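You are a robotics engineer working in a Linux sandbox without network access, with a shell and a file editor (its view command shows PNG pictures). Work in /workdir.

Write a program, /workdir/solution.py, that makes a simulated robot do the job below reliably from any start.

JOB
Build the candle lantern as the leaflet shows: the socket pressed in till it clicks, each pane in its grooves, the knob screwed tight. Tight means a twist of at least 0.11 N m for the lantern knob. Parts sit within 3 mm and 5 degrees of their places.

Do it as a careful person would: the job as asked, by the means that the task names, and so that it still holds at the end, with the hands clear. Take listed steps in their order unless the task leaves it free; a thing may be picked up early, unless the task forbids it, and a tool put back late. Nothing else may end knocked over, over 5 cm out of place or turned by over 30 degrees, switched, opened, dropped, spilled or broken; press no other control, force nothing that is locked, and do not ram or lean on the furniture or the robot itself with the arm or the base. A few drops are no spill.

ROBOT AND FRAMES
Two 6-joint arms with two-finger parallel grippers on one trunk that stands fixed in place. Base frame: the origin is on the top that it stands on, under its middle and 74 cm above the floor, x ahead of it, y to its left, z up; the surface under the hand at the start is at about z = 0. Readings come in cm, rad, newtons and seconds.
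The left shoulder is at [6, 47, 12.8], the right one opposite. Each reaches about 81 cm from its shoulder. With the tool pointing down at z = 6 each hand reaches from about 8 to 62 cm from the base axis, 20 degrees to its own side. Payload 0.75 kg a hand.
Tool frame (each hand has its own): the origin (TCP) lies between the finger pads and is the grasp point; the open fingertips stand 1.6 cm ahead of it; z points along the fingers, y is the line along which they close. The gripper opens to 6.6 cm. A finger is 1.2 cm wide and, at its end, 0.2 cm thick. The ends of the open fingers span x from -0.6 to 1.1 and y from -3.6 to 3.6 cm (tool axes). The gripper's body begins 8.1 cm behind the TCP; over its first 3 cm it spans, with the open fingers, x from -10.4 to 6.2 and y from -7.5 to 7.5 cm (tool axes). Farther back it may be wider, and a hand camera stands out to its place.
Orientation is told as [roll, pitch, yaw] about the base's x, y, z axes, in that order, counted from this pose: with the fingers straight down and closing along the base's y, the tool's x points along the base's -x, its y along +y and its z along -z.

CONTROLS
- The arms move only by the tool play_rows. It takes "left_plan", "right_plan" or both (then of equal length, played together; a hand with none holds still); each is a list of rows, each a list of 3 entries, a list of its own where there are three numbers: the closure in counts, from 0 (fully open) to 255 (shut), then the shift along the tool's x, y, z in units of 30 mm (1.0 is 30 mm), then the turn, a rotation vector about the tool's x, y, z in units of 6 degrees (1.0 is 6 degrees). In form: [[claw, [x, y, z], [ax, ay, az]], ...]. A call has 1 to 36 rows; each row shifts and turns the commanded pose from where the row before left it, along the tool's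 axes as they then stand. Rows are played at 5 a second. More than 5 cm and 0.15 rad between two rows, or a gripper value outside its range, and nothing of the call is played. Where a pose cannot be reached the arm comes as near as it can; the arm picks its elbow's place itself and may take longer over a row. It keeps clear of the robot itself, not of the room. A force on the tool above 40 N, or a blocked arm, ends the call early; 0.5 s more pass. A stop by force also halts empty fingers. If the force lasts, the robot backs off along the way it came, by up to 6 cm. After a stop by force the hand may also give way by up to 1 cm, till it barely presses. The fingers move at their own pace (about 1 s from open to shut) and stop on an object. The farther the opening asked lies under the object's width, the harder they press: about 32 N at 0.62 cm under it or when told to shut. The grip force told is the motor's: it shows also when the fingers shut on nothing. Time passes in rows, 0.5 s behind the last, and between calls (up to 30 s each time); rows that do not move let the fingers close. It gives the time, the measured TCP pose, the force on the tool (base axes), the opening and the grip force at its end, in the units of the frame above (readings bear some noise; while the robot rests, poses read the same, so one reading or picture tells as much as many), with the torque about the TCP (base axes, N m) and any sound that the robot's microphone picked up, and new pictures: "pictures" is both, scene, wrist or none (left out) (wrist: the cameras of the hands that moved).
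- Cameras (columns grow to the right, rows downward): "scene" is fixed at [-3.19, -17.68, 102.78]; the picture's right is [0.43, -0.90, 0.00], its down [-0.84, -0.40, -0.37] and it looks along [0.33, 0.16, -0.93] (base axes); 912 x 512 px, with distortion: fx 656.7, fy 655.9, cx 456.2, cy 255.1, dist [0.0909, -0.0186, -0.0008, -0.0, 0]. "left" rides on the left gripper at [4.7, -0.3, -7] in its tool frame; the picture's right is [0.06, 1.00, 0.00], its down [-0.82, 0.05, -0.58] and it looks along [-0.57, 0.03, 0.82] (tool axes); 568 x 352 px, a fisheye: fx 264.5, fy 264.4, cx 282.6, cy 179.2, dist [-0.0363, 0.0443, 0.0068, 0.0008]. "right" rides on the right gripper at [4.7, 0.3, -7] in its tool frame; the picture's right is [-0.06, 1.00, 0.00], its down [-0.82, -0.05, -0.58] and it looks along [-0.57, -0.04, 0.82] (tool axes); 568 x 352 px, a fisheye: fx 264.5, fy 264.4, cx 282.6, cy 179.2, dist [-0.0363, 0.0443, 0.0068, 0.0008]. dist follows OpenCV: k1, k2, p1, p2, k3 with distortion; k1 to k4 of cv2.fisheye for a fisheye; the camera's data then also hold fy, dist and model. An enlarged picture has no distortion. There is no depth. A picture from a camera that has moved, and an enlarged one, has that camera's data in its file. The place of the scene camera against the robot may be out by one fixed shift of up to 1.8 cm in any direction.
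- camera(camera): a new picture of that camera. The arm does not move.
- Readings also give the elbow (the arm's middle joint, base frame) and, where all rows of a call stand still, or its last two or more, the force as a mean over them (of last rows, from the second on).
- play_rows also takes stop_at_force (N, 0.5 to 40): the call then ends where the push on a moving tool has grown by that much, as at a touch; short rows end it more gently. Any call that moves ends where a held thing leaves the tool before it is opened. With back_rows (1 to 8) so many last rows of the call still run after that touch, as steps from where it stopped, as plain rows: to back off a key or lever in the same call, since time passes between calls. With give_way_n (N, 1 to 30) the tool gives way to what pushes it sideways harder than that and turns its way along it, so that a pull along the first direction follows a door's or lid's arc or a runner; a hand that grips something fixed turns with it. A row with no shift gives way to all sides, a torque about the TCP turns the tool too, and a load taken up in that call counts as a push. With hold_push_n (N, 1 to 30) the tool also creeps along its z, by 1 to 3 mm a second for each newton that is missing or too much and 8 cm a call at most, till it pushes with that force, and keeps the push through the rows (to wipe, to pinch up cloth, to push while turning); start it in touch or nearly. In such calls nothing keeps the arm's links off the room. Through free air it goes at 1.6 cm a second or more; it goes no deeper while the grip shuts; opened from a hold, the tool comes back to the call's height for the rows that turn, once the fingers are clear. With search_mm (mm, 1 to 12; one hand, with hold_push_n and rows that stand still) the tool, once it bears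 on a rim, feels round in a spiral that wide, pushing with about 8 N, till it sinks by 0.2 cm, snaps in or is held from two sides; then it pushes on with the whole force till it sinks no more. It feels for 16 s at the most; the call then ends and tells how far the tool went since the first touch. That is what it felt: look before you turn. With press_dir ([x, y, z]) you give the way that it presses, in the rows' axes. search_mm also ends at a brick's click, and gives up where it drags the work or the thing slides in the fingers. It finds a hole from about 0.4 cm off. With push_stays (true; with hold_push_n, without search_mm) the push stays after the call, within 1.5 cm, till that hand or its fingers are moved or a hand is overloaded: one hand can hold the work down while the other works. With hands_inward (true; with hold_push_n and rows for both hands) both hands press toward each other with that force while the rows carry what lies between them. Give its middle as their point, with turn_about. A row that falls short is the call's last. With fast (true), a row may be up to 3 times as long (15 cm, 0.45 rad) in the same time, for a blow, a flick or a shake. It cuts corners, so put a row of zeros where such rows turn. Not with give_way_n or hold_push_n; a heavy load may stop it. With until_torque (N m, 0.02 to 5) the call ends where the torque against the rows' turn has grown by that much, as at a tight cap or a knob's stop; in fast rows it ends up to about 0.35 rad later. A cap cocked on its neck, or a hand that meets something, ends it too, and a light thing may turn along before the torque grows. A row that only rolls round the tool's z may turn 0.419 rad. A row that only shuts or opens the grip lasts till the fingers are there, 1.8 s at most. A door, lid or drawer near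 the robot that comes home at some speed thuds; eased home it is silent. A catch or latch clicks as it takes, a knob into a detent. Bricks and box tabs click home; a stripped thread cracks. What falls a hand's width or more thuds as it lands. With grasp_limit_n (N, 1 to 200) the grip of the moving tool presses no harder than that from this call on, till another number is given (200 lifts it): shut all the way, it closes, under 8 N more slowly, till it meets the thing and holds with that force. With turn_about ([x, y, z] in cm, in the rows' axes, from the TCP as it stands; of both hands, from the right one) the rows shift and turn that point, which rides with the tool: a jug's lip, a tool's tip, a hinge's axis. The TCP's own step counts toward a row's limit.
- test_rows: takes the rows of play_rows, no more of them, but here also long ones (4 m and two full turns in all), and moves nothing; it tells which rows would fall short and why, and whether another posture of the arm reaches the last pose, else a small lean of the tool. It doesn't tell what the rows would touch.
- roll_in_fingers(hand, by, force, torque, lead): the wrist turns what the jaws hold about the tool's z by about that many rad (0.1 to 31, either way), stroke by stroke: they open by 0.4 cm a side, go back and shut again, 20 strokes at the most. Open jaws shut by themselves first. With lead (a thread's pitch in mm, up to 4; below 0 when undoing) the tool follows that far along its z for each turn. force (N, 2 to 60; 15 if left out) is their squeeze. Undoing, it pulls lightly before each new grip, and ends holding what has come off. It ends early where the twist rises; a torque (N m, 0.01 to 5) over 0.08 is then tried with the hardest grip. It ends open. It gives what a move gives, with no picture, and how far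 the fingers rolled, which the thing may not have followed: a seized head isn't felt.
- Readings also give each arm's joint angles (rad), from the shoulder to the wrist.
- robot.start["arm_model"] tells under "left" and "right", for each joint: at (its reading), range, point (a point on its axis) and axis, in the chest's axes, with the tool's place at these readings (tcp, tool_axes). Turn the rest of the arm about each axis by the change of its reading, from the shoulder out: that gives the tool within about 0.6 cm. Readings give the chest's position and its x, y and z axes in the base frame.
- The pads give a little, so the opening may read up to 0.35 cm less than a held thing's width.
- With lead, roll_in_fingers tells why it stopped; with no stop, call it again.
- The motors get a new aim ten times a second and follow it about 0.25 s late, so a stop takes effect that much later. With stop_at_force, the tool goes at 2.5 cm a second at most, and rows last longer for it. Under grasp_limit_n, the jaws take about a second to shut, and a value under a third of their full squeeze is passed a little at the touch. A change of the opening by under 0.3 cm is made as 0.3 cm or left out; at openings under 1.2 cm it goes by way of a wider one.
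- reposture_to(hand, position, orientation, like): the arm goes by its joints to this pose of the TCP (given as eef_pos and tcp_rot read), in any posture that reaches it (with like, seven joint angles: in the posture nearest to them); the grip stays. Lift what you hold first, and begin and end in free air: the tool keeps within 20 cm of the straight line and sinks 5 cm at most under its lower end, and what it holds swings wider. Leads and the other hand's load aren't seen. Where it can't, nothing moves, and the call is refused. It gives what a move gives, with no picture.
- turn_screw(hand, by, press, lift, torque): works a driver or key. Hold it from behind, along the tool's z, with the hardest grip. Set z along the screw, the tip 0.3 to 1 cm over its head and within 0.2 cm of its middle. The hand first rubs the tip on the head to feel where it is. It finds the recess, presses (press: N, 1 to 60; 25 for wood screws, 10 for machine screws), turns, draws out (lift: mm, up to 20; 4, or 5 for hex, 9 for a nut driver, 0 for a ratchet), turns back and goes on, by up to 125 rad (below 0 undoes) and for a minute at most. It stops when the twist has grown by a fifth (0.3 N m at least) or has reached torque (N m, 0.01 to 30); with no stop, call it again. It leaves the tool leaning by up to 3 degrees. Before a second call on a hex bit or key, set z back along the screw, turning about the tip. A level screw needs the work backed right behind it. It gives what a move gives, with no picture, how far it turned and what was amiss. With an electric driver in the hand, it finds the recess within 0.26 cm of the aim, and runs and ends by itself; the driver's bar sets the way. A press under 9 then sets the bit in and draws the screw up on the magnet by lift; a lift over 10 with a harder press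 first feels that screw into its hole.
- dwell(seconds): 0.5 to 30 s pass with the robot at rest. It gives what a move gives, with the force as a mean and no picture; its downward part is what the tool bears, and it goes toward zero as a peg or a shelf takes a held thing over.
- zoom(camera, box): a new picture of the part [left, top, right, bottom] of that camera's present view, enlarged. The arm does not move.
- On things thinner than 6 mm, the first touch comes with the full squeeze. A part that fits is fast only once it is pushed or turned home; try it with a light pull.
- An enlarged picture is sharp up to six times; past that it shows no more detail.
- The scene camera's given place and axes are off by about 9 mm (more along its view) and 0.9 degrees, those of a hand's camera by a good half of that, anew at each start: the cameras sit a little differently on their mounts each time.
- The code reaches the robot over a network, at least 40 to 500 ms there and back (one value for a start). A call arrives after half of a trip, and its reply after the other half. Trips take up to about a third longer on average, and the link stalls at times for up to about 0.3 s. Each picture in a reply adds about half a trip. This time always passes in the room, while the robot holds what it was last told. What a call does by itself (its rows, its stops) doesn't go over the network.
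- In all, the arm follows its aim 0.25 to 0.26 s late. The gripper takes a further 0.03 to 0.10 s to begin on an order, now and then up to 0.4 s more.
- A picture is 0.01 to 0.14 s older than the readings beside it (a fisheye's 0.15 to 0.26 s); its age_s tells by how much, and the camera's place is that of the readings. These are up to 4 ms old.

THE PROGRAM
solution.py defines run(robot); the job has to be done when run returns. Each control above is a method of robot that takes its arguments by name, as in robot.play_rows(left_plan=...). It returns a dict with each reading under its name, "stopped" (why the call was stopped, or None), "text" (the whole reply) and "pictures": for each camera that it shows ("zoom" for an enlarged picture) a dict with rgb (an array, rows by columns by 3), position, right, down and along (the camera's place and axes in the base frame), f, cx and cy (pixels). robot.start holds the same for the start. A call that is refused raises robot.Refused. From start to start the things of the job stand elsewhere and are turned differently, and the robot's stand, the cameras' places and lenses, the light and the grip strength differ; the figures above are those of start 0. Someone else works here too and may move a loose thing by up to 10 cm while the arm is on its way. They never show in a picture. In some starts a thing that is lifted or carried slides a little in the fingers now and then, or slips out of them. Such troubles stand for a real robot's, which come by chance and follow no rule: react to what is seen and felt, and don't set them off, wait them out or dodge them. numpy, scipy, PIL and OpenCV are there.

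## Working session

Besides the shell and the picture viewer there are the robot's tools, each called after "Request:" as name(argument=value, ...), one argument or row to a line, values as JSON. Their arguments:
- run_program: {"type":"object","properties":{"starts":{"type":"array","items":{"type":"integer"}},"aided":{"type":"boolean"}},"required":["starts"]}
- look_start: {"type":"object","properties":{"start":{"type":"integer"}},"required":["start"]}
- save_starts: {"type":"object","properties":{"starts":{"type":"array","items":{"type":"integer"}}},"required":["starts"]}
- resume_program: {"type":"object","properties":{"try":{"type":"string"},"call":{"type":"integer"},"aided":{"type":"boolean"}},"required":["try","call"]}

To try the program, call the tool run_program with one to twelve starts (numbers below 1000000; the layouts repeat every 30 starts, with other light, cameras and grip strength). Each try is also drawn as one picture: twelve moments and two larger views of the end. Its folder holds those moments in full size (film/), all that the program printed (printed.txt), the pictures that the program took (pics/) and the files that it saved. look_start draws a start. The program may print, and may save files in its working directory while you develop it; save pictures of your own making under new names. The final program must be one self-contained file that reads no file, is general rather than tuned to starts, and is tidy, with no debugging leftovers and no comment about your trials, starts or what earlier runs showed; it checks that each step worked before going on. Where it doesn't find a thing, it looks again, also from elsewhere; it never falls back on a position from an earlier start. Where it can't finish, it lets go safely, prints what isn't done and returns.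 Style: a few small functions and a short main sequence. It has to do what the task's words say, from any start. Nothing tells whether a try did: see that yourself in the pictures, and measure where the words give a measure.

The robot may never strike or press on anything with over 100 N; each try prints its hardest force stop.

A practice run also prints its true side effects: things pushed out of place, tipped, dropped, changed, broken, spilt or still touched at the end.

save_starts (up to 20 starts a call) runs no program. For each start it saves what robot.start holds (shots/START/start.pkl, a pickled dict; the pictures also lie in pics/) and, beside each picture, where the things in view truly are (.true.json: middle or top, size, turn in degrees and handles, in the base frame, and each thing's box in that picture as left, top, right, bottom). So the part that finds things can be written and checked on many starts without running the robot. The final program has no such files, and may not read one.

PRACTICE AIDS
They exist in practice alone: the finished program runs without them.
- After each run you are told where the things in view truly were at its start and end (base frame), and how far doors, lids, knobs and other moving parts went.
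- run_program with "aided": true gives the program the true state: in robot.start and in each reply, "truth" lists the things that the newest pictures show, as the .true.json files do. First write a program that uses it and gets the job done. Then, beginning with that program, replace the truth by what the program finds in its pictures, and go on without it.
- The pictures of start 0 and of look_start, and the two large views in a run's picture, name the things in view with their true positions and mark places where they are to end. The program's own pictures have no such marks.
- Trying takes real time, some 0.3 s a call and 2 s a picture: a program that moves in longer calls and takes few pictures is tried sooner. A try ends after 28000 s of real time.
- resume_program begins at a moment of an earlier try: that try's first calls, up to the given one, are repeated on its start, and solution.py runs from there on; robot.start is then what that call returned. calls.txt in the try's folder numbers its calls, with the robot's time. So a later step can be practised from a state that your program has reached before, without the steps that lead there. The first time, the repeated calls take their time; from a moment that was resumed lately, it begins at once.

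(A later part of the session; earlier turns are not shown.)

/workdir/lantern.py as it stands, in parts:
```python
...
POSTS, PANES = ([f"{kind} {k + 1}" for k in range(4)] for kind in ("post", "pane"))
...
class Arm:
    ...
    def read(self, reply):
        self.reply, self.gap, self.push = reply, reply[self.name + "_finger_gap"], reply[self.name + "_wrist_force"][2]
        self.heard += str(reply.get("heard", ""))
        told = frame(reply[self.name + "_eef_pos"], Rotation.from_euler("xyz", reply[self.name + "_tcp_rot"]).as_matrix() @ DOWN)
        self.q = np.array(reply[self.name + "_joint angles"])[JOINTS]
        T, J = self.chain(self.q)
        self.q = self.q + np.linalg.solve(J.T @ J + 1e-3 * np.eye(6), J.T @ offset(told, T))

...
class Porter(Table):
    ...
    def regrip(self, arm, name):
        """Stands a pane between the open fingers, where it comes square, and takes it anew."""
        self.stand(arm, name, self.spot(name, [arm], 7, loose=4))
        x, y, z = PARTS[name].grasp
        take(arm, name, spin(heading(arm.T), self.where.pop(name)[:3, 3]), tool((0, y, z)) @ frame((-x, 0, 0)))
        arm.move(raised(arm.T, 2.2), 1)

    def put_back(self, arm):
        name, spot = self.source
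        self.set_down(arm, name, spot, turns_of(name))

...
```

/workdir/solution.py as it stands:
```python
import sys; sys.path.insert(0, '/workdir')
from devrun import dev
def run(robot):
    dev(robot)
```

```bash
cd /workdir && sed -n 830,1224p lantern.py
```

```text
                return deliver(self.busy)
            except Trouble as trouble:
                print(f"{name}: {trouble}")
                if not tries_left:
                    raise
                self.recover(self.busy, name)

    def recover(self, arm, name):
        """Rises clear; a part that is not in the hand is looked for."""
        if not holds(arm, name):
            let_go(arm, name)
        arm.move(arm.drawn_in(raised(arm.T, 3), 59.5), trust=0)
        if not arm.load and name in LOOSE:
            self.where.setdefault(name, on_table(arm.T))
            self.find_again(arm, name)
            if name in FALLS:
                self.set_upright(name)
        elif not arm.load and name not in self.where:
            self.where[name] = self.source[1]

    def fallen(self, name):
        """Looks from close above. Gives the pose of a knob that lies on its side, or of a cowl that shows no neck."""
        (arm, hold), part, was = self.best_grasp(name, self.arms), PARTS[name], self.where[name]
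        self.use(arm).travel(arm.drawn_in(raised(was @ hold, 7), 59))
        view = arm.look(place(was, part.pieces))
        T, match, _ = best_fit(view, part.pieces, part.tone, [was, raised(was, 1.5)], [1, 1, 0.5, 0.003, 0.003, 0.003], reach=2.5)
        if name == "knob":
            fits = [fit(view, PARTS[LYING].pieces, BRASS, on_table(T) @ turn, [1, 1, 0.5, 0.01, 0.01, 0.2], 0.6) for turn in turns_of(name)]
            T, lying, _ = max(fits, key=lambda f: f[1])
            return on_table(T) if lying > max(match, 0.5) else None
        slope = np.hypot(*np.gradient(view.shade((1, 0, 0))))
        rings = [sample(slope, view.pixels(apply(T, turned((r, 0))))) for r in np.arange(0.75, 1.7, 0.04)]
        return was if match > 0.5 and np.percentile(np.max(rings, axis=0), 80) < 0.05 else None

    def turn_over(self, name, middle, height, lean):
        """Takes a fallen part to where the right hand has room, and there swings it upright."""
        arm, hold = self.best_grasp(name, [self.right])
        if arm.strain(self.where[name] @ hold, self.tops([name]), opening(name)) > 15:
            self.pick(name, *self.best_grasp(name, self.arms))
            self.set_down(self.busy, name, self.spot(name, self.arms, 7, loose=4))
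        self.pick(name, *self.best_grasp(name, [arm]))
        spot, tops = self.spot(name, [arm], 18, loose=4), self.tops()
        sideways = [spin(arm.bearing(spot) + side * QUARTER) for side in (-1, 1)]
        self.set_down(arm, name, spot, sideways)
        if name == UPTURNED:
            self.where[name] = max((spot @ turn for turn in sideways), key=lambda T: norm(tops - apply(T, (-14, 0, 0))).min())
        stand = self.where[name]
        self.pick(name, arm, tool((0, 0, middle), 0, 0.7) @ frame((-0.25, 0, -0.8)))
        for pose in (tool((0, 0, 9), 0, 0.3), tool((0, 0, 9), 0, lean), tool((0, 0, height + 1.5), 0, lean)):
            arm.move(stand @ pose)
        arm.move(raised(arm.T, height - arm.T[2, 3]), 0.6, trust=0)
        let_go(arm, name)
        arm.move(raised(arm.T, 6))

    def set_upright(self, name):
        lying = FALLS[name][0]
        for _ in range(5):
            T = self.fallen(name)
            if T is None:
                return
            del self.where[name]
            self.where[lying] = T
            try:
                self.turn_over(*FALLS[name])
            except Trouble as trouble:
                print(f"{lying}: {trouble}")
                let_go(self.busy, lying)
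                self.busy.move(self.busy.drawn_in(raised(self.busy.T, 3), 59.5), trust=0)
            self.where[name] = self.where.pop(lying, on_table(self.busy.T))
            self.find_again(self.busy, name)

    def spot(self, name, arms, need, reserved=(), loose=0.5, steady=0.0):
        """The place that these arms reach best with that much room around it; loose parts count by the weight given."""
        cost = norm(GRID - self.where.get(name, arms[0].T)[:3, 3]) / 200 + np.maximum(need + 10 - norm(GRID), 0) / 2
        for arm in arms:
            reach = norm(GRID[..., :2] - arm.shoulder[:2])
            cost = cost + np.maximum(abs(reach - 36) - 7, 0) ** 2 / 60 + 5 * np.maximum(reach - 54, 0)
            cost = cost + steady * np.maximum(abs(reach - 29) - 3, 0)
        for weight, without in ((4, LOOSE), (loose, [name])):
            taken = self.heights(without) > 0
            for other in list(reserved) + [self.site] * (self.site is not None):
                taken |= norm(GRID - other[:3, 3]) < 8
            cost = cost + weight * np.maximum(need - room(taken), 0)
        cost = cost + 2 * np.maximum(10.5 - room(self.heights(LOOSE[1:]) > 7.5), 0)
        return frame(GRID[np.unravel_index(cost.argmin(), cost.shape)])

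    def vacate(self, spot, need, keep):
        """Clears the loose parts from around a spot, all but one."""
        for name in LOOSE:
            loose = name != keep and name in self.where and name not in self.built
            if loose and norm(self.where[name][:2, 3] - spot[:2, 3]) < need + radius(name) - 1.5:
                self.shift(name, self.arms, lambda arm: self.spot(name, [arm], radius(name) + 3.5, [spot], 4))

    def shift(self, name, arms, target, turns=None):
        """Carries a part to another place on the table."""
        self.carry(name, lambda: self.best_grasp(name, arms), lambda arm: self.set_down(arm, name, target(arm), turns))

    def stand(self, arm, name, spot, turns=None):
        """Brings the held part down on the table and opens the hand."""
        tops = self.tops()
        goal = min((spot @ turn @ inv(arm.held) for turn in turns or turns_of("socket")),
                   key=lambda G: arm.strain(G, tops, opening(name)))
        arm.travel(raised(goal, 2.5))
        arm.move(raised(goal, -0.3), 1, trust=0)
        if not holds(arm, name):
            raise Trouble("the hand is empty")
        self.where[name] = on_table(arm.T @ arm.held)
        let_go(arm, name)

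    def set_down(self, arm, name, spot, turns=None):
        self.stand(arm, name, spot, turns)
        arm.move(raised(arm.T, 4))

    def regrip(self, arm, name):
        """Stands a pane between the open fingers, where it comes square, and takes it anew."""
        self.stand(arm, name, self.spot(name, [arm], 7, loose=4))
        x, y, z = PARTS[name].grasp
        take(arm, name, spin(heading(arm.T), self.where.pop(name)[:3, 3]), tool((0, y, z)) @ frame((-x, 0, 0)))
        arm.move(raised(arm.T, 2.2), 1)

    def put_back(self, arm):
        name, spot = self.source
        self.set_down(arm, name, spot, turns_of(name))

    def bring(self, name):
        """Gets a part to where the left hand can take it straight from above, and gives that grasp."""
        if name in RACKED:
            return self.best_grasp(name, [self.left], 5)
        for detour in (8, 30, 100):
            arm, hold = self.best_grasp(name, self.arms, detour)
            if arm is self.left and hold[2, 2] < -0.999:
                return arm, hold
            dock = self.spot(name, [self.left] + [arm] * (arm is self.right), radius(name) + 3)
            self.vacate(dock, radius(name) + 3, name)
            self.shift(name, [arm], lambda arm: dock)
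        raise Trouble(f"the {name} could not be brought over")

    def withdraw(self):
        """Puts back what is still held and takes the hand away."""
        try:
            if self.busy.load:
                self.put_back(self.busy)
            self.busy.park()
        except (Trouble, self.busy.robot.Refused) as trouble:
            print(f"The hand is not parked: {trouble}.")


# ---------------------------------------------------------------- building

# How a part may have slid and swung in the fingers.
SLIDES = [frame((x, 0, z + 1), rot([0, a, 0])) @ frame((0, 0, -1)) for x in (0, -0.3, 0.3, -0.6, 0.6) for z in (0, -0.35, 0.35)
          for a in (0, -0.05, 0.05, -0.1, 0.1, -0.17, 0.17)]


class Builder(Porter):
    """Puts the lantern together with the left hand."""

    def set_base(self):
        site = self.spot("base", [self.left], 11.5, [self.spot("crown", self.arms, 11, loose=0)], steady=0.5)
        self.site = site @ spin(self.left.bearing(site) + QUARTER / 2)
        self.vacate(self.site, 12, "base")
        self.carry("base", lambda: self.bring("base"), lambda arm: self.set_down(arm, "base", self.site, turns_of("base")))
        self.built["base"] = np.eye(4)

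    def landmarks(self):
        """The pieces by which the lantern is told, and their tone."""
        names = ["roof"] if "roof" in self.built else [name for name in self.built if PARTS[name].tone == BLUE]
        return self.lantern(names), PARTS[names[0]].tone

    def sight(self, arm, again=False):
        """Notes the pose of the lantern as the hand's camera sees it; if again, it has been seen just before."""
        was, (pieces, tone) = self.where["base"], self.landmarks()
        view = arm.look(place(was, pieces[-4:] if "crown" in self.built else pieces[:1] if len(self.built) < 7 else pieces))
        spread = [0.3, 0.3, 0.05, 0.001, 0.001, 0.001] if again else [0.5, 0.5, 0.3, 0.003, 0.003, 0.05]
        hidden = place(arm.T, arm.load) + (place(was, self.lantern(PANES)) if arm.load and "pane 4" in self.built and tone == BLUE else [])
        T, match, seen = max((fit(view, pieces, tone, was, spread, reach, hidden=hidden) for reach in (0, 2)), key=lambda f: f[1])
        if match < 0.5 or abs(T[2, 3] - was[2, 3]) > 1:
            self.find_lantern(arm)
            raise Trouble("the lantern is not where it was")
        self.where["base"] = arm.level(T, again)
        view.camera = self.where["base"] @ inv(T) @ view.camera
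        view.hidden = place(arm.T, fingers(arm.gap))
        return view

    def find_lantern(self, arm):
        """Looks for the lantern from higher up, from both sides."""
        was, found = self.where["base"], []
        guesses = [was] + [frame((x, y, 0)) @ was for x in range(-9, 10, 3) for y in range(-9, 10, 3)]
        for side in (-7, 7):
            arm.travel(arm.drawn_in(tool(was[:3, 3] + (0, 0, 31), heading(arm.T)) @ frame((0, side, 0))))
            found.append(best_fit(arm.look(), *self.landmarks(), guesses, [1, 1, 0.3, 0.01, 0.01, 0.1], reach=2,
                                  turns=np.arange(-5, 6) * 0.12, hidden=place(arm.T, arm.load)))
        T, match, seen = max(found, key=lambda f: f[1] * f[2])
        if match > 0.5:
            self.where["base"] = on_table(T)

    def inspect(self, arm, name):
        """Notes how the part truly sits in the hand."""
        view = View(arm.look(place(arm.T, arm.load)).picture, arm.eye, fingers(arm.gap))
        behind = place(inv(arm.T) @ self.where["base"], self.lantern()) if PARTS[name].tone in (BLUE, PALE) else ()
        T, match, seen = best_fit(view, arm.load, PARTS[name].tone, SLIDES, [0.3, 0.04, 0.3, 0.01, 0.03, 0.01], hidden=behind,
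                                  merit=lambda T: name in PANES and ending(view, apply(T, arm.load[0])))
        if match > 0.4:
            hold_as(arm, name, T @ arm.held)

    def line_up(self, arm, name, seat, entry):
        """Brings the held part to just over its seat. Gives the seat, turned as it suits the hand."""
        part = PARTS[name]
        if part.sides == 24:
            hold_as(arm, name, arm.held @ spin(QUARTER / 2 - heading(frame(R=DOWN) @ arm.held)))
        tops, aside = self.tops(["base"]), ASIDE.get(name, -4)

        def goal(height, aside=0.0, turn=np.eye(4)):
            G = raised(self.where["base"] @ seat @ turn @ inv(arm.held), height)
            return G @ frame((0, aside if (inv(G) @ self.where["base"])[1, 3] > -1 else -aside, 0))

        def cost(turn):
            beside = goal(entry + 2, aside, turn)
            return arm.strain(goal(0, 0, turn), tops) + arm.strain(beside, tops) + norm(offset(beside, arm.T)[:2]) / 20
        seat = seat @ min(turns_of("base" if part.sides == 24 else name), key=cost)
        arm.travel(goal(entry + 2, aside))
        self.inspect(arm, name)
        if name not in POSTS and np.vstack(arm.load)[:, 2].min() > 1.2:
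            self.regrip(arm, name) if name in PANES else self.put_back(arm)
            raise Trouble(f"the {name} has slid to the fingertips")
        self.sight(arm)
        arm.land(goal(entry + 1, 3.5 if part.sides == 4 else 0), 0.4)
        if name in PANES:
            self.inspect(arm, name)
        self.sight(arm, again=True)
        return seat

    def insert(self, arm, name, home, entry):
        """Goes down to the pose home in stages, as long as nothing is in the way. Tells whether it got there."""
        limit = arm.push + 4

        def blocked(height):
            above = arm.T[2, 3] - home[2, 3]
            return above > max(height + 0.36, 0.45) or (height > 0.45 and arm.push > limit)
        arm.land(raised(home, entry + 0.4), limit=limit)
        if arm.push > limit or arm.misplaced(home) > 0.13:
            return False
        arm.sink(home[2, 3] + entry - 0.7)
        if blocked(entry - 0.7):
            return False
        for height in np.arange(entry - 1.6, 0.4, -1.6):
            arm.move(raised(home, height), 0.6, trust=0)
            if blocked(height):
                return False
        arm.move(raised(home, -0.15 if name in PANES else -0.5), 0.6, trust=0)
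        return arm.T[2, 3] - home[2, 3] < (0.6 if name in PANES else 0.45 if name == "socket" else 0.3) and holds(arm, name)

    def lies_flat(self, arm, name, seat, turns=(0,)):
        """Tells whether a part lies level on its seat, with no corner standing proud."""
        part, home = PARTS[name], self.where["base"] @ seat
        view = arm.look([piece for turn in turns for piece in place(home @ spin(turn), part.pieces)])
        T, match, seen = fit(view, part.pieces, part.tone, home, [0.5, 0.5, 0.5, 0.05, 0.05, 0.05], 1.5, turns)
        corners = np.vstack(part.pieces)
        return match > 0.4 and norm(T[:2, 2]) < 0.04 and (apply(T, corners) - apply(home, corners))[:, 2].max() < 0.4

    def roof_sits(self):
        """The whole lantern may turn on the table as the knob comes tight."""
        return self.lies_flat(self.left, "roof", self.built["roof"], np.arange(-8, 8) * QUARTER / 16)

    def put(self, arm, name, seat, entry):
        """Sets the held part into the lantern and lets go. If it does not sit, it is lifted out again."""
        seat = self.line_up(arm, name, seat, entry)
        home = self.where["base"] @ seat @ inv(arm.held)
        sits = self.insert(arm, name, home, entry)
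        if sits:
            if name == "knob":
                self.screw(arm, self.where["base"] @ seat)
            let_go(arm, name)
            left = arm.T
            arm.move(arm.drawn_in(raised(left, 8 if PARTS[name].sides == 4 else 4), 59.5))
            if PARTS[name].sides == 4 and not self.lies_flat(arm, name, seat):
                arm.land(raised(left, 2), 0.1)
                take(arm, name, left @ arm.held, inv(arm.held))
                sits = False
        if not sits:
            arm.move(raised(home, entry + 1), 1, trust=0)
            if name in PANES:
                self.regrip(arm, name)
            raise Trouble(f"the {name} does not go in")
        return seat

    def press_socket(self):
        """Presses on the socket's floor with the shut fingers, harder each time, till it clicks."""
        arm = self.left
        self.sight(arm, again=True)
        floor = tool(self.where["base"][:3, 3] + (0, 0, 3), heading(arm.T)) @ frame((-0.25, 0, 0))
        arm.grip(0)
        arm.land(raised(floor, 2.8), 0.1)
        for depth in (0.6, 1.1, 1.6, 2.1):
            if "snap" not in arm.heard:
                arm.move(raised(floor, -depth), 0.6, trust=0)
        arm.move(raised(floor, 5))
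        if "snap" not in arm.heard:
            raise Trouble("the socket did not click")

    def stroke(self, arm, twists):
        """Turns the gripped knob on and notes each twist. Tells whether that has risen well past tight.
        Fingers that slip round the knob shove the lantern, so only a few small steps are made against a twist."""
        hard = 0
        for _ in range(40):
            if arm.q[5] < -2 or hard >= 12:
                break
            rising = len(twists) > 8 and max(twists[-3:]) > np.median(twists) + 0.055
            twists.append(arm.twist(0.05 if rising else 0.22))
            hard = hard + 1 if rising else 0
            if np.mean(twists[-2:]) > np.median(twists) + TIGHT:
                return True
        return False

    def screw(self, arm, seat):
        """Runs the knob down its stud stroke by stroke, bearing on the roof so that the lantern stays put."""
        twists, rolled = [], 0
        for _ in range(18):
            start = arm.q[5]
            tight = self.stroke(arm, twists)
            rolled += start - arm.q[5]
            if tight and rolled > 25:
                return arm.twist(-0.05)
            let_go(arm, "knob")
            arm.twist(arm.q[5] - 2)
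            arm.land(tool(seat[:3, 3] + (0, 0, 1.7 - min(rolled / 63, 0.6)), heading(arm.T)), 0.07)
            arm.grip(0)
            if not holds(arm, "knob"):
                break
            arm.move(raised(arm.T, -0.3), trust=0)
        let_go(arm, "knob")
        raise Trouble("the knob did not come tight")

    def leans(self, arm):
        """Looks at the lantern from above. Gives how far the top of each post is off its place, in the post's axes."""
        arm.grip(6.6)
        arm.travel(arm.drawn_in(tool(self.where["base"][:3, 3] + (0, 0, 22), heading(arm.T))))
        view, leans = self.sight(arm), {}
        for name in POSTS:
            seat, others = self.where["base"] @ self.built[name], self.lantern({"base", *POSTS} - {name})
            T, match, seen = fit(view, PARTS[name].pieces, BLUE, seat, [0.01, 0.01, 0.01, 0.03, 0.03, 0.01],
                                 hidden=place(self.where["base"], others))
            leans[name] = apply(inv(seat) @ T, (0, 0, 10))[:2] * (match > 0.5)
        return leans

    def pinch(self, arm, name, yaw):
        """Closes the hand on the top of a post, which sets it upright, and lets go."""
        def goal(height):
            return self.where["base"] @ self.built[name] @ tool((0, 0, 11 + height), yaw) @ frame((-0.25, 0, 0))
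        tops = self.tops(["base"])
        yaw = min((yaw, yaw + np.pi), key=lambda yaw: arm.strain(self.where["base"] @ self.built[name] @ tool((0, 0, 11), yaw), tops))
        arm.travel(goal(3))
        self.sight(arm)
        arm.land(goal(1.2), 0.4)
        self.sight(arm, again=True)
        arm.grip(opening(name))
        arm.land(goal(0))
        arm.grip(0)
        let_go(arm, name)
        arm.move(goal(4))

    def true_up(self):
        """A pane may leave a post leaning outward, where neither the next pane nor the crown would meet it."""
        for _ in range(5):
            try:
                name, lean = max(self.leans(self.left).items(), key=lambda item: abs(item[1]).max())
                if abs(lean).max() < 0.08:
                    return
                self.pinch(self.left, name, QUARTER * (abs(lean[0]) > abs(lean[1])))
            except Trouble as trouble:
                print(f"posts: {trouble}")

    def install(self, name, seat, entry):
        seat = self.carry(name, lambda: self.bring(name), lambda arm: self.put(arm, name, seat, entry))
        if name == "socket":
            self.press_socket()
        self.built[name] = seat
        if name in POSTS[-1:] + PANES:
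            self.true_up()
        if name == "knob" and not self.roof_sits():
            del self.built["roof"]
            raise Trouble("the roof has come off its seat")


def run(robot):
    builder = Builder(robot)
    try:
        builder.explore()
        builder.set_base()
        for step in STEPS:
            builder.install(*step)
        print("The lantern is built.")
    except (Trouble, robot.Refused) as trouble:
        print(f"Stopped: {trouble}. Not done:", ", ".join(name for name, *_ in STEPS if name not in builder.built))
    builder.withdraw()
```

```bash
cd /workdir && python - <<'E'
s=open('lantern.py').read()
old="""            self.regrip(arm, name) if name in PANES else self.put_back(arm)
"""
new="""            if name in PANES:
                self.regrip(arm, name)
            else:
                self.put_back(arm)
"""
assert s.count(old)==1
open('lantern.py','w').write(s.replace(old,new))
E
cp lantern.py tmp/lantern_v12.py; cp lantern.py solution.py; python -c "import ast;ast.parse(open('solution.py').read())"; python -m pyflakes solution.py 2>/dev/null; grep -n "open(\|import " solution.py
```

```text
2:from collections import namedtuple
3:from functools import cached_property, lru_cache
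5:import cv2
6:import numpy as np
7:from scipy.spatial.transform import Rotation
```

Request:
run_program(
  starts=[148,149,150,151,152,153,154,155,156,158,159,160],
)

```text
start 148: the program ran to its end; ended at 1367 s after 778 calls; force stops 0; side effects: none; picture: runs/062_start148/film.png
truly, at the start (base frame, cm): lantern base middle [31.8, -10.8, 1.1], turned -82.0 degrees; votive candle middle [36.4, -23.1, 2.9], turned -11.0 degrees; grooved post middle [25.5, 28.9, 5.5], turned 90.0 degrees; amber pane middle [38.5, 28.8, 4.4], turned 0.0 degrees; grooved post middle [25.5, 24.3, 5.5], turned 90.0 degrees; amber pane middle [38.5, 24.4, 4.4], turned 0.0 degrees; grooved post middle [25.5, 19.7, 5.5], turned 90.0 degrees; amber pane middle [38.5, 19.8, 4.4], turned 0.0 degrees; grooved post middle [25.5, 15.1, 5.5], turned 90.0 degrees; amber pane middle [38.5, 15.0, 4.4], turned 0.0 degrees; crown frame middle [17.4, -27.5, 0.9], turned 28.0 degrees; lantern roof middle [27.7, -43.6, 3.4], turned -22.0 degrees; copper cowl middle [33.1, -31.6, 0.8], turned -95.0 degrees; candle socket middle [33.3, 8.7, 1.3], turned 142.0 degrees; lantern knob middle [12.8, -7.3, 1.2], turned -22.0 degrees; lantern leaflet middle [57.0, -9.0, 13.3], turned -82.0 degrees
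truly, at the end (base frame, cm): lantern base middle [13.2, 18.0, 1.1], turned -124.0 degrees; votive candle middle [13.2, 17.9, 4.3], turned 113.0 degrees; grooved post middle [14.3, 12.4, 6.0], turned 56.0 degrees; amber pane middle [11.0, 14.6, 6.1], turned -34.0 degrees; grooved post middle [18.8, 19.0, 6.0], turned 146.0 degrees; amber pane middle [16.5, 15.7, 6.1], turned -124.0 degrees; grooved post middle [12.1, 23.5, 6.0], turned -124.0 degrees; amber pane middle [15.5, 21.3, 6.1], turned -34.0 degrees; grooved post middle [7.7, 16.9, 6.0], turned -34.0 degrees; amber pane middle [9.9, 20.2, 6.1], turned -124.0 degrees; crown frame middle [13.2, 17.9, 11.1], turned 56.0 degrees; lantern roof middle [13.3, 17.8, 14.7], turned -34.0 degrees; copper cowl middle [13.3, 17.8, 16.5], turned -86.0 degrees; candle socket middle [13.2, 18.0, 2.3], turned 122.0 degrees; lantern knob middle [13.3, 17.8, 18.4], turned -26.0 degrees; pouring pan middle [26.5, 54.0, 1.1], turned -90.0 degrees
candle: the candle does not go in
candle: the candle does not go in
roof: the roof does not go in
The lantern is built.

start 149: the program ran to its end; ended at 1346 s after 801 calls; force stops 0; side effects: none; picture: runs/062_start149/film.png
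truly, at the start (base frame, cm): lantern base middle [16.4, -12.4, 1.1], turned 8.0 degrees; votive candle middle [44.0, 13.7, 2.9], turned -62.0 degrees; grooved post middle [20.5, 18.9, 5.5], turned 90.0 degrees; amber pane middle [33.5, 18.8, 4.4], turned 0.0 degrees; grooved post middle [20.5, 14.3, 5.5], turned 90.0 degrees; amber pane middle [33.5, 14.4, 4.4], turned 0.0 degrees; grooved post middle [20.5, 9.7, 5.5], turned 90.0 degrees; amber pane middle [33.5, 9.8, 4.4], turned 0.0 degrees; grooved post middle [20.5, 5.1, 5.5], turned 90.0 degrees; amber pane middle [33.5, 5.0, 4.4], turned 0.0 degrees; crown frame middle [20.2, -26.8, 0.9], turned 96.0 degrees; lantern roof middle [35.9, -46.2, 3.4], turned -105.0 degrees; copper cowl middle [38.9, -22.8, 0.8], turned 81.0 degrees; candle socket middle [8.2, 6.5, 1.3], turned -167.0 degrees; lantern knob middle [32.6, -33.0, 1.2], turned 153.0 degrees; lantern leaflet middle [55.2, -26.0, 13.3], turned -87.0 degrees
truly, at the end (base frame, cm): lantern base middle [7.6, 20.1, 1.1], turned -133.0 degrees; votive candle middle [7.6, 20.1, 4.3], turned 166.0 degrees; grooved post middle [1.9, 19.9, 6.0], turned -43.0 degrees; amber pane middle [4.7, 22.8, 6.1], turned -133.0 degrees; grooved post middle [7.8, 14.4, 6.0], turned 47.0 degrees; amber pane middle [4.9, 17.1, 6.1], turned -43.0 degrees; grooved post middle [13.3, 20.3, 6.0], turned 137.0 degrees; amber pane middle [10.5, 17.3, 6.1], turned -133.0 degrees; grooved post middle [7.4, 25.7, 6.0], turned -133.0 degrees; amber pane middle [10.4, 23.0, 6.1], turned -43.0 degrees; crown frame middle [7.6, 20.0, 11.1], turned 47.0 degrees; lantern roof middle [7.6, 20.0, 14.7], turned -44.0 degrees; copper cowl middle [7.7, 20.1, 16.5], turned 24.0 degrees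; candle socket middle [7.6, 20.1, 2.3], turned 106.0 degrees; lantern knob middle [7.6, 20.0, 18.4], turned -166.0 degrees; thumb nut middle [37.0, 53.0, 0.8], turned -90.0 degrees
post 1: the post 1 does not go in
cowl: the cowl is not where it was
The lantern is built.

start 150: the program ran to its end; ended at 1406 s after 778 calls; force stops 0; side effects: none; picture: runs/062_start150/film.png
truly, at the start (base frame, cm): lantern base middle [18.2, 2.6, 1.1], turned 154.0 degrees; votive candle middle [35.5, 5.1, 2.9], turned -1.0 degrees; grooved post middle [25.5, 33.9, 5.5], turned 90.0 degrees; amber pane middle [38.5, 33.8, 4.4], turned 0.0 degrees; grooved post middle [25.5, 29.3, 5.5], turned 90.0 degrees; amber pane middle [38.5, 29.4, 4.4], turned 0.0 degrees; grooved post middle [25.5, 24.7, 5.5], turned 90.0 degrees; amber pane middle [38.5, 24.8, 4.4], turned 0.0 degrees; grooved post middle [25.5, 20.1, 5.5], turned 90.0 degrees; amber pane middle [38.5, 20.0, 4.4], turned 0.0 degrees; crown frame middle [23.9, -26.3, 0.9], turned 60.0 degrees; lantern roof middle [24.3, -43.8, 3.4], turned -69.0 degrees; copper cowl middle [43.4, -26.4, 0.8], turned -65.0 degrees; candle socket middle [30.5, -2.6, 1.3], turned 53.0 degrees; lantern knob middle [37.2, -7.0, 1.2], turned 24.0 degrees; lantern leaflet middle [62.1, 1.4, 13.3], turned -89.0 degrees
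truly, at the end (base frame, cm): lantern base middle [12.7, 17.1, 1.1], turned 146.0 degrees; votive candle middle [12.8, 17.0, 4.3], turned -110.0 degrees; grooved post middle [18.3, 18.1, 6.0], turned 145.0 degrees; amber pane middle [16.0, 14.7, 6.1], turned -125.0 degrees; grooved post middle [11.7, 22.6, 6.0], turned -125.0 degrees; amber pane middle [15.0, 20.3, 6.1], turned -35.0 degrees; grooved post middle [7.2, 16.0, 6.0], turned -35.0 degrees; amber pane middle [9.4, 19.3, 6.1], turned -125.0 degrees; grooved post middle [13.8, 11.5, 6.0], turned 55.0 degrees; amber pane middle [10.5, 13.7, 6.1], turned -35.0 degrees; crown frame middle [12.7, 17.0, 11.1], turned 55.0 degrees; lantern roof middle [12.7, 16.9, 14.7], turned -35.0 degrees; copper cowl middle [12.7, 17.0, 16.5], turned -58.0 degrees; candle socket middle [12.7, 17.0, 2.3], turned -37.0 degrees; lantern knob middle [12.7, 16.9, 18.4], turned 11.0 degrees; pouring pan middle [26.5, 59.0, 1.1], turned -90.0 degrees
crown: a part slipped from the fingers
crown: a part slipped from the fingers
The lantern is built.

start 151: the program ran to its end; ended at 1366 s after 787 calls; force stops 0; side effects: none; picture: runs/062_start151/film.png
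truly, at the start (base frame, cm): lantern base middle [48.2, -49.7, 1.1], turned -88.0 degrees; votive candle middle [39.0, -6.4, 2.9], turned 11.0 degrees; grooved post middle [25.5, 18.9, 5.5], turned 90.0 degrees; amber pane middle [38.5, 18.8, 4.4], turned 0.0 degrees; grooved post middle [25.5, 14.3, 5.5], turned 90.0 degrees; amber pane middle [38.5, 14.4, 4.4], turned 0.0 degrees; grooved post middle [25.5, 9.7, 5.5], turned 90.0 degrees; amber pane middle [38.5, 9.8, 4.4], turned 0.0 degrees; grooved post middle [25.5, 5.1, 5.5], turned 90.0 degrees; amber pane middle [38.5, 5.0, 4.4], turned 0.0 degrees; crown frame middle [32.9, -21.3, 0.9], turned -152.0 degrees; lantern roof middle [21.4, -59.9, 3.4], turned 9.0 degrees; copper cowl middle [19.5, -24.2, 0.8], turned -115.0 degrees; candle socket middle [23.7, -6.0, 1.3], turned -11.0 degrees; lantern knob middle [16.4, -14.4, 1.2], turned 37.0 degrees; thumb nut middle [42.0, 46.0, 0.8], turned -90.0 degrees
truly, at the end (base frame, cm): lantern base middle [12.0, 17.8, 1.1], turned -125.0 degrees; votive candle middle [12.0, 17.8, 4.3], turned -49.0 degrees; grooved post middle [12.9, 12.2, 6.0], turned 55.0 degrees; amber pane middle [9.6, 14.5, 6.1], turned -35.0 degrees; grooved post middle [17.5, 18.7, 6.0], turned 145.0 degrees; amber pane middle [15.2, 15.5, 6.1], turned -125.0 degrees; grooved post middle [11.0, 23.4, 6.0], turned -126.0 degrees; amber pane middle [14.3, 21.0, 6.1], turned -36.0 degrees; grooved post middle [6.4, 16.8, 6.0], turned -35.0 degrees; amber pane middle [8.7, 20.1, 6.1], turned -125.0 degrees; crown frame middle [11.9, 17.8, 11.1], turned -125.0 degrees; lantern roof middle [12.0, 17.7, 14.7], turned 144.0 degrees; copper cowl middle [11.9, 17.7, 16.5], turned -120.0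 degrees; candle socket middle [12.0, 17.8, 2.3], turned 27.0 degrees; lantern knob middle [12.0, 17.7, 18.4], turned -5.0 degrees; pouring pan middle [26.5, 44.0, 1.1], turned -90.0 degrees
The lantern is built.

start 152: the program ran to its end; ended at 1361 s after 736 calls; force stops 0; side effects: none; picture: runs/062_start152/film.png
truly, at the start (base frame, cm): lantern base middle [13.4, -10.7, 1.1], turned -26.0 degrees; votive candle middle [14.3, 15.8, 2.9], turned 174.0 degrees; grooved post middle [20.5, 28.9, 5.5], turned 90.0 degrees; amber pane middle [33.5, 28.8, 4.4], turned 0.0 degrees; grooved post middle [20.5, 24.3, 5.5], turned 90.0 degrees; amber pane middle [33.5, 24.4, 4.4], turned 0.0 degrees; grooved post middle [20.5, 19.7, 5.5], turned 90.0 degrees; amber pane middle [33.5, 19.8, 4.4], turned 0.0 degrees; grooved post middle [20.5, 15.1, 5.5], turned 90.0 degrees; amber pane middle [33.5, 15.0, 4.4], turned 0.0 degrees; crown frame middle [26.3, -31.1, 0.9], turned 89.0 degrees; lantern roof middle [24.2, -52.2, 3.4], turned 75.0 degrees; copper cowl middle [30.0, 1.3, 0.8], turned -170.0 degrees; candle socket middle [21.2, 9.4, 1.3], turned 129.0 degrees; lantern knob middle [31.5, -11.3, 1.2], turned -145.0 degrees; lantern leaflet middle [50.9, -8.5, 13.3], turned -93.0 degrees
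truly, at the end (base frame, cm): lantern base middle [2.1, 21.1, 1.1], turned -54.0 degrees; votive candle middle [2.1, 21.1, 4.3], turned 75.0 degrees; grooved post middle [7.7, 20.2, 6.0], turned 126.0 degrees; amber pane middle [4.5, 17.8, 6.1], turned -145.0 degrees; grooved post middle [3.1, 26.7, 6.0], turned -145.0 degrees; amber pane middle [5.4, 23.4, 6.1], turned -55.0 degrees; grooved post middle [-3.4, 22.0, 6.0], turned -54.0 degrees; amber pane middle [-0.2, 24.4, 6.1], turned -145.0 degrees; grooved post middle [1.2, 15.5, 6.0], turned 36.0 degrees; amber pane middle [-1.1, 18.7, 6.1], turned -55.0 degrees; crown frame middle [2.1, 21.1, 11.1], turned 125.0 degrees; lantern roof middle [2.1, 21.0, 14.7], turned 125.0 degrees; copper cowl middle [2.2, 21.0, 16.5], turned 147.0 degrees; candle socket middle [2.1, 21.1, 2.3], turned 91.0 degrees; lantern knob middle [2.1, 21.0, 18.4], turned -162.0 degrees; wick bridge middle [29.5, 54.0, 0.8], turned -90.0 degrees
The lantern is built.

start 153: the program ran to its end; ended at 1344 s after 798 calls; force stops 0; side effects: none; picture: runs/062_start153/film.png
truly, at the start (base frame, cm): lantern base middle [30.7, -12.0, 1.1], turned 115.0 degrees; votive candle middle [33.2, 38.6, 2.9], turned -40.0 degrees; grooved post middle [20.5, 33.9, 5.5], turned 90.0 degrees; amber pane middle [33.5, 33.8, 4.4], turned 0.0 degrees; grooved post middle [20.5, 29.3, 5.5], turned 90.0 degrees; amber pane middle [33.5, 29.4, 4.4], turned 0.0 degrees; grooved post middle [20.5, 24.7, 5.5], turned 90.0 degrees; amber pane middle [33.5, 24.8, 4.4], turned 0.0 degrees; grooved post middle [20.5, 20.1, 5.5], turned 90.0 degrees; amber pane middle [33.5, 20.0, 4.4], turned 0.0 degrees; crown frame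 middle [11.4, -14.1, 0.9], turned -41.0 degrees; lantern roof middle [24.4, -38.7, 3.4], turned -85.0 degrees; copper cowl middle [33.5, -28.5, 0.8], turned 96.0 degrees; candle socket middle [24.0, 4.3, 1.3], turned -17.0 degrees; lantern knob middle [9.3, -32.8, 1.2], turned 13.0 degrees; lantern leaflet middle [55.3, -6.4, 13.3], turned -90.0 degrees
truly, at the end (base frame, cm): lantern base middle [8.0, 19.3, 1.1], turned 48.0 degrees; grooved post middle [8.3, 13.6, 6.0], turned 48.0 degrees; amber pane middle [5.3, 16.3, 6.1], turned -43.0 degrees; grooved post middle [13.7, 19.5, 6.0], turned 138.0 degrees; amber pane middle [11.0, 16.5, 6.1], turned -132.0 degrees; grooved post middle [7.8, 24.9, 6.0], turned -132.0 degrees; amber pane middle [10.8, 22.2, 6.1], turned -43.0 degrees; grooved post middle [2.4, 19.0, 6.0], turned -42.0 degrees; amber pane middle [5.1, 22.0, 6.1], turned -133.0 degrees; crown frame middle [8.0, 19.2, 11.1], turned -43.0 degrees; lantern roof middle [8.0, 19.2, 14.7], turned -43.0 degrees; copper cowl middle [8.0, 19.3, 16.5], turned 127.0 degrees; candle socket middle [8.0, 19.3, 2.3], turned -43.0 degrees; lantern knob middle [8.0, 19.2, 18.4], turned -30.0 degrees; wick bridge middle [29.5, 59.0, 0.8], turned -90.0 degrees; pouring pan middle [21.5, 59.0, 1.1], turned -90.0 degrees
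base: the base is not where it was
The lantern is built.

start 154: the program ran to its end; ended at 1248 s after 735 calls; force stops 0; side effects: none; picture: runs/062_start154/film.png
truly, at the start (base frame, cm): lantern base middle [22.2, -14.4, 1.1], turned 99.0 degrees; votive candle middle [34.4, -3.2, 2.9], turned 43.0 degrees; grooved post middle [20.5, 18.9, 5.5], turned 90.0 degrees; amber pane middle [33.5, 18.8, 4.4], turned 0.0 degrees; grooved post middle [20.5, 14.3, 5.5], turned 90.0 degrees; amber pane middle [33.5, 14.4, 4.4], turned 0.0 degrees; grooved post middle [20.5, 9.7, 5.5], turned 90.0 degrees; amber pane middle [33.5, 9.8, 4.4], turned 0.0 degrees; grooved post middle [20.5, 5.1, 5.5], turned 90.0 degrees; amber pane middle [33.5, 5.0, 4.4], turned 0.0 degrees; crown frame middle [-0.7, -27.3, 0.9], turned 57.0 degrees; lantern roof middle [27.7, -54.4, 3.4], turned -14.0 degrees; copper cowl middle [39.5, -21.3, 0.8], turned -54.0 degrees; candle socket middle [41.7, 8.0, 1.3], turned -90.0 degrees; lantern knob middle [34.2, -34.0, 1.2], turned 46.0 degrees; lantern leaflet middle [56.2, -18.9, 13.3], turned -85.0 degrees
truly, at the end (base frame, cm): lantern base middle [8.0, 20.1, 1.1], turned 138.0 degrees; votive candle middle [8.0, 20.1, 4.3], turned -43.0 degrees; grooved post middle [13.7, 20.4, 6.0], turned 138.0 degrees; amber pane middle [11.0, 17.4, 6.1], turned -133.0 degrees; grooved post middle [7.8, 25.8, 6.0], turned -133.0 degrees; amber pane middle [10.8, 23.0, 6.1], turned -43.0 degrees; grooved post middle [2.4, 19.9, 6.0], turned -43.0 degrees; amber pane middle [5.1, 22.8, 6.1], turned -133.0 degrees; grooved post middle [8.3, 14.4, 6.0], turned 48.0 degrees; amber pane middle [5.3, 17.1,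 6.1], turned -43.0 degrees; crown frame middle [8.0, 20.1, 11.1], turned -43.0 degrees; lantern roof middle [8.1, 20.0, 14.7], turned 137.0 degrees; copper cowl middle [8.1, 20.0, 16.5], turned -95.0 degrees; candle socket middle [8.0, 20.1, 2.3], turned 3.0 degrees; lantern knob middle [8.1, 20.0, 18.4], turned 91.0 degrees; wick bridge middle [29.5, 44.0, 0.8], turned -90.0 degrees
The lantern is built.

start 155: the program ran to its end; ended at 1279 s after 767 calls; force stops 0; side effects: none; picture: runs/062_start155/film.png
truly, at the start (base frame, cm): lantern base middle [18.6, -13.2, 1.1], turned -173.0 degrees; votive candle middle [27.8, 34.6, 2.9], turned 137.0 degrees; grooved post middle [25.5, 28.9, 5.5], turned 90.0 degrees; amber pane middle [38.5, 28.8, 4.4], turned 0.0 degrees; grooved post middle [25.5, 24.3, 5.5], turned 90.0 degrees; amber pane middle [38.5, 24.4, 4.4], turned 0.0 degrees; grooved post middle [25.5, 19.7, 5.5], turned 90.0 degrees; amber pane middle [38.5, 19.8, 4.4], turned 0.0 degrees; grooved post middle [25.5, 15.1, 5.5], turned 90.0 degrees; amber pane middle [38.5, 15.0, 4.4], turned 0.0 degrees; crown frame middle [33.8, -37.8, 0.9], turned 157.0 degrees; lantern roof middle [58.5, -35.0, 3.4], turned 93.0 degrees; copper cowl middle [37.0, -16.7, 0.8], turned 6.0 degrees; candle socket middle [41.2, -2.3, 1.3], turned -170.0 degrees; lantern knob middle [21.3, -26.8, 1.2], turned 92.0 degrees; lantern leaflet middle [57.5, 0.4, 13.3], turned -89.0 degrees
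truly, at the end (base frame, cm): lantern base middle [12.6, 17.3, 1.1], turned 148.0 degrees; votive candle middle [12.6, 17.2, 4.3], turned -118.0 degrees; grooved post middle [13.9, 11.7, 6.0], turned 58.0 degrees; amber pane middle [10.4, 13.9, 6.1], turned -33.0 degrees; grooved post middle [18.1, 18.5, 6.0], turned 148.0 degrees; amber pane middle [16.0, 15.1, 6.1], turned -122.0 degrees; grooved post middle [11.4, 22.8, 6.0], turned -123.0 degrees; amber pane middle [14.7, 20.6, 6.1], turned -33.0 degrees; grooved post middle [7.1, 16.0, 6.0], turned -33.0 degrees; amber pane middle [9.2, 19.4, 6.1], turned -123.0 degrees; crown frame middle [12.6, 17.2, 11.1], turned -123.0 degrees; lantern roof middle [12.6, 17.2, 14.7], turned 147.0 degrees; copper cowl middle [12.6, 17.2, 16.5], turned 2.0 degrees; candle socket middle [12.6, 17.3, 2.3], turned -155.0 degrees; lantern knob middle [12.6, 17.2, 18.4], turned 64.0 degrees; pouring pan middle [26.5, 54.0, 1.1], turned -90.0 degrees
pane 1: the pane 1 does not go in
The lantern is built.

start 156: the program ran to its end; ended at 1556 s after 806 calls; force stops 0; side effects: none; picture: runs/062_start156/film.png
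truly, at the start (base frame, cm): lantern base middle [34.8, -6.7, 1.1], turned -54.0 degrees; votive candle middle [11.0, -9.4, 2.9], turned -94.0 degrees; grooved post middle [20.5, 28.9, 5.5], turned 90.0 degrees; amber pane middle [33.5, 28.8, 4.4], turned 0.0 degrees; grooved post middle [20.5, 24.3, 5.5], turned 90.0 degrees; amber pane middle [33.5, 24.4, 4.4], turned 0.0 degrees; grooved post middle [20.5, 19.7, 5.5], turned 90.0 degrees; amber pane middle [33.5, 19.8, 4.4], turned 0.0 degrees; grooved post middle [20.5, 15.1, 5.5], turned 90.0 degrees; amber pane middle [33.5, 15.0, 4.4], turned 0.0 degrees; crown frame middle [21.2, -31.5, 0.9], turned -102.0 degrees; lantern roof middle [28.0, -50.0, 3.4], turned -52.0 degrees; copper cowl middle [21.5, -2.3, 0.8], turned 29.0 degrees; candle socket middle [21.7, -13.4, 1.3], turned -38.0 degrees; lantern knob middle [38.8, -32.8, 1.2], turned -135.0 degrees; lantern leaflet middle [54.6, -10.6, 13.3], turned -92.0 degrees
truly, at the end (base frame, cm): lantern base middle [7.7, 18.6, 1.1], turned 48.0 degrees; grooved post middle [2.1, 18.3, 6.0], turned -43.0 degrees; grooved post middle [8.0, 12.9, 6.0], turned 48.0 degrees; amber pane middle [5.0, 15.6, 6.1], turned -43.0 degrees; grooved post middle [13.4, 18.8, 6.0], turned 138.0 degrees; amber pane middle [10.7, 15.8, 6.1], turned -133.0 degrees; crown frame middle [7.8, 18.5, 11.1], turned -133.0 degrees; lantern roof middle [7.8, 18.5, 14.7], turned 47.0 degrees; copper cowl middle [7.7, 18.5, 16.5], turned 36.0 degrees; lantern knob middle [7.8, 18.5, 18.4], turned -72.0 degrees; wick bridge middle [29.5, 54.0, 0.8], turned -90.0 degrees; pouring pan middle [21.5, 54.0, 1.1], turned -90.0 degrees; thumb nut middle [37.0, 56.0, 0.8], turned -90.0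 degrees; thumb nut middle [37.0, 63.0, 0.8], turned -90.0 degrees; mould base middle [25.5, 82.0, 7.6], turned -90.0 degrees; mould leaflet middle [53.3, 82.0, 13.3], turned -90.0 degrees
cowl: a part slipped from the fingers
The lantern is built.

start 158: the program ran to its end; ended at 1381 s after 808 calls; force stops 0; side effects: none; picture: runs/062_start158/film.png
truly, at the start (base frame, cm): lantern base middle [30.3, -16.0, 1.1], turned 107.0 degrees; votive candle middle [26.2, -3.4, 2.9], turned 102.0 degrees; grooved post middle [20.5, 18.9, 5.5], turned 90.0 degrees; amber pane middle [33.5, 18.8, 4.4], turned 0.0 degrees; grooved post middle [20.5, 14.3, 5.5], turned 90.0 degrees; amber pane middle [33.5, 14.4, 4.4], turned 0.0 degrees; grooved post middle [20.5, 9.7, 5.5], turned 90.0 degrees; amber pane middle [33.5, 9.8, 4.4], turned 0.0 degrees; grooved post middle [20.5, 5.1, 5.5], turned 90.0 degrees; amber pane middle [33.5, 5.0, 4.4], turned 0.0 degrees; crown frame middle [25.1, -32.1, 0.9], turned 174.0 degrees; lantern roof middle [21.5, -57.0, 3.4], turned 122.0 degrees; copper cowl middle [37.0, -49.3, 0.8], turned 107.0 degrees; candle socket middle [13.1, -16.7, 1.3], turned -62.0 degrees; lantern knob middle [11.0, -23.0, 1.2], turned 7.0 degrees; lantern leaflet middle [56.1, -25.7, 13.3], turned -89.0 degrees
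truly, at the end (base frame, cm): lantern base middle [8.0, 20.3, 1.1], turned 48.0 degrees; votive candle middle [8.0, 20.3, 4.3], turned -14.0 degrees; grooved post middle [8.3, 14.7, 6.0], turned 48.0 degrees; amber pane middle [5.4, 17.3, 6.1], turned -43.0 degrees; grooved post middle [13.6, 20.6, 6.0], turned 138.0 degrees; amber pane middle [11.0, 17.6, 6.1], turned -132.0 degrees; grooved post middle [7.7, 26.0, 6.0], turned -132.0 degrees; amber pane middle [10.7, 23.3, 6.1], turned -43.0 degrees; grooved post middle [2.3, 20.0, 6.0], turned -42.0 degrees; amber pane middle [5.0, 23.1, 6.1], turned -132.0 degrees; crown frame middle [8.0, 20.3, 11.1], turned -132.0 degrees; lantern roof middle [8.0, 20.3, 14.7], turned -132.0 degrees; copper cowl middle [8.0, 20.2, 16.5], turned 173.0 degrees; candle socket middle [8.0, 20.3, 2.3], turned -43.0 degrees; lantern knob middle [8.0, 20.3, 18.4], turned 33.0 degrees; thumb nut middle [37.0, 53.0, 0.8], turned -90.0 degrees
candle: the candle does not go in
candle: the candle does not go in
knob: the knob is not where it was
The lantern is built.

start 159: the program ran to its end; ended at 1425 s after 734 calls; force stops 0; side effects: none; picture: runs/062_start159/film.png
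truly, at the start (base frame, cm): lantern base middle [17.4, -5.7, 1.1], turned -42.0 degrees; votive candle middle [14.6, 16.9, 2.9], turned 108.0 degrees; grooved post middle [20.5, 23.9, 5.5], turned 90.0 degrees; amber pane middle [33.5, 23.8, 4.4], turned 0.0 degrees; grooved post middle [20.5, 19.3, 5.5], turned 90.0 degrees; amber pane middle [33.5, 19.4, 4.4], turned 0.0 degrees; grooved post middle [20.5, 14.7, 5.5], turned 90.0 degrees; amber pane middle [33.5, 14.8, 4.4], turned 0.0 degrees; grooved post middle [20.5, 10.1, 5.5], turned 90.0 degrees; amber pane middle [33.5, 10.0, 4.4], turned 0.0 degrees; crown frame middle [34.9, -5.2, 0.9], turned -123.0 degrees; lantern roof middle [24.8, -47.9, 3.4], turned -37.0 degrees; copper cowl middle [35.4, -35.3, 0.8], turned 80.0 degrees; candle socket middle [13.5, 33.3, 1.3], turned -38.0 degrees; lantern knob middle [45.5, -49.1, 1.2], turned 49.0 degrees; lantern leaflet middle [55.4, -10.9, 13.3], turned -91.0 degrees
truly, at the end (base frame, cm): lantern base middle [1.1, 20.4, 1.1], turned -55.0 degrees; votive candle middle [1.1, 20.4, 4.3], turned 8.0 degrees; grooved post middle [6.7, 19.4, 6.0], turned 125.0 degrees; amber pane middle [3.4, 17.1, 6.1], turned -146.0 degrees; grooved post middle [2.2, 26.0, 6.0], turned -146.0 degrees; amber pane middle [4.4, 22.7, 6.1], turned -56.0 degrees; grooved post middle [-4.4, 21.5, 6.0], turned -55.0 degrees; amber pane middle [-1.1, 23.8, 6.1], turned -146.0 degrees; grooved post middle [0.1, 14.9, 6.0], turned 34.0 degrees; amber pane middle [-2.2, 18.2, 6.1], turned -56.0 degrees; crown frame middle [1.1, 20.4, 11.1], turned -146.0 degrees; lantern roof middle [1.1, 20.4, 14.7], turned 123.0 degrees; copper cowl middle [1.1, 20.5, 16.5], turned 113.0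 degrees; lantern knob middle [1.1, 20.4, 18.4], turned 76.0 degrees; wick bridge middle [29.5, 49.0, 0.8], turned -90.0 degrees; pouring pan middle [21.5, 49.0, 1.1], turned -90.0 degrees
roof: the roof is not where it was
The lantern is built.

start 160: the program ran to its end; ended at 1374 s after 790 calls; force stops 0; side effects: none; picture: runs/062_start160/film.png
truly, at the start (base frame, cm): lantern base middle [21.5, 0.2, 1.1], turned -114.0 degrees; votive candle middle [28.5, 15.0, 2.9], turned 144.0 degrees; grooved post middle [20.5, 33.9, 5.5], turned 90.0 degrees; amber pane middle [33.5, 33.8, 4.4], turned 0.0 degrees; grooved post middle [20.5, 29.3, 5.5], turned 90.0 degrees; amber pane middle [33.5, 29.4, 4.4], turned 0.0 degrees; grooved post middle [20.5, 24.7, 5.5], turned 90.0 degrees; amber pane middle [33.5, 24.8, 4.4], turned 0.0 degrees; grooved post middle [20.5, 20.1, 5.5], turned 90.0 degrees; amber pane middle [33.5, 20.0, 4.4], turned 0.0 degrees; crown frame middle [24.1, -24.0, 0.9], turned -56.0 degrees; lantern roof middle [26.6, -39.3, 3.4], turned 172.0 degrees; copper cowl middle [37.7, -15.6, 0.8], turned 9.0 degrees; candle socket middle [4.6, 21.8, 1.3], turned -157.0 degrees; lantern knob middle [45.4, -29.8, 1.2], turned 114.0 degrees; lantern leaflet middle [55.0, -1.0, 13.3], turned -90.0 degrees
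truly, at the end (base frame, cm): lantern base middle [8.2, 19.9, 1.1], turned -133.0 degrees; votive candle middle [8.2, 19.8, 4.3], turned 55.0 degrees; grooved post middle [8.0, 25.5, 6.0], turned -134.0 degrees; amber pane middle [10.9, 22.7, 6.1], turned -44.0 degrees; grooved post middle [2.5, 19.7, 6.0], turned -44.0 degrees; amber pane middle [5.3, 22.6, 6.1], turned -134.0 degrees; grooved post middle [8.3, 14.2, 6.0], turned 47.0 degrees; amber pane middle [5.4, 16.9, 6.1], turned -44.0 degrees; crown frame middle [8.2, 19.8, 11.1], turned -43.0 degrees; lantern roof middle [8.2, 19.7, 14.7], turned -134.0 degrees; copper cowl middle [8.1, 19.8, 16.5], turned 10.0 degrees; candle socket middle [8.2, 19.9, 2.3], turned -156.0 degrees; lantern knob middle [8.2, 19.7, 18.4], turned 127.0 degrees; wick bridge middle [29.5, 59.0, 0.8], turned -90.0 degrees; pouring pan middle [21.5, 59.0, 1.1], turned -90.0 degrees; thumb nut middle [37.0, 61.0, 0.8], turned -90.0 degrees
pane 1: the pane 1 does not go in
pane 1: the pane 1 does not go in
pane 1: the pane 1 does not go in
The lantern is built.
```

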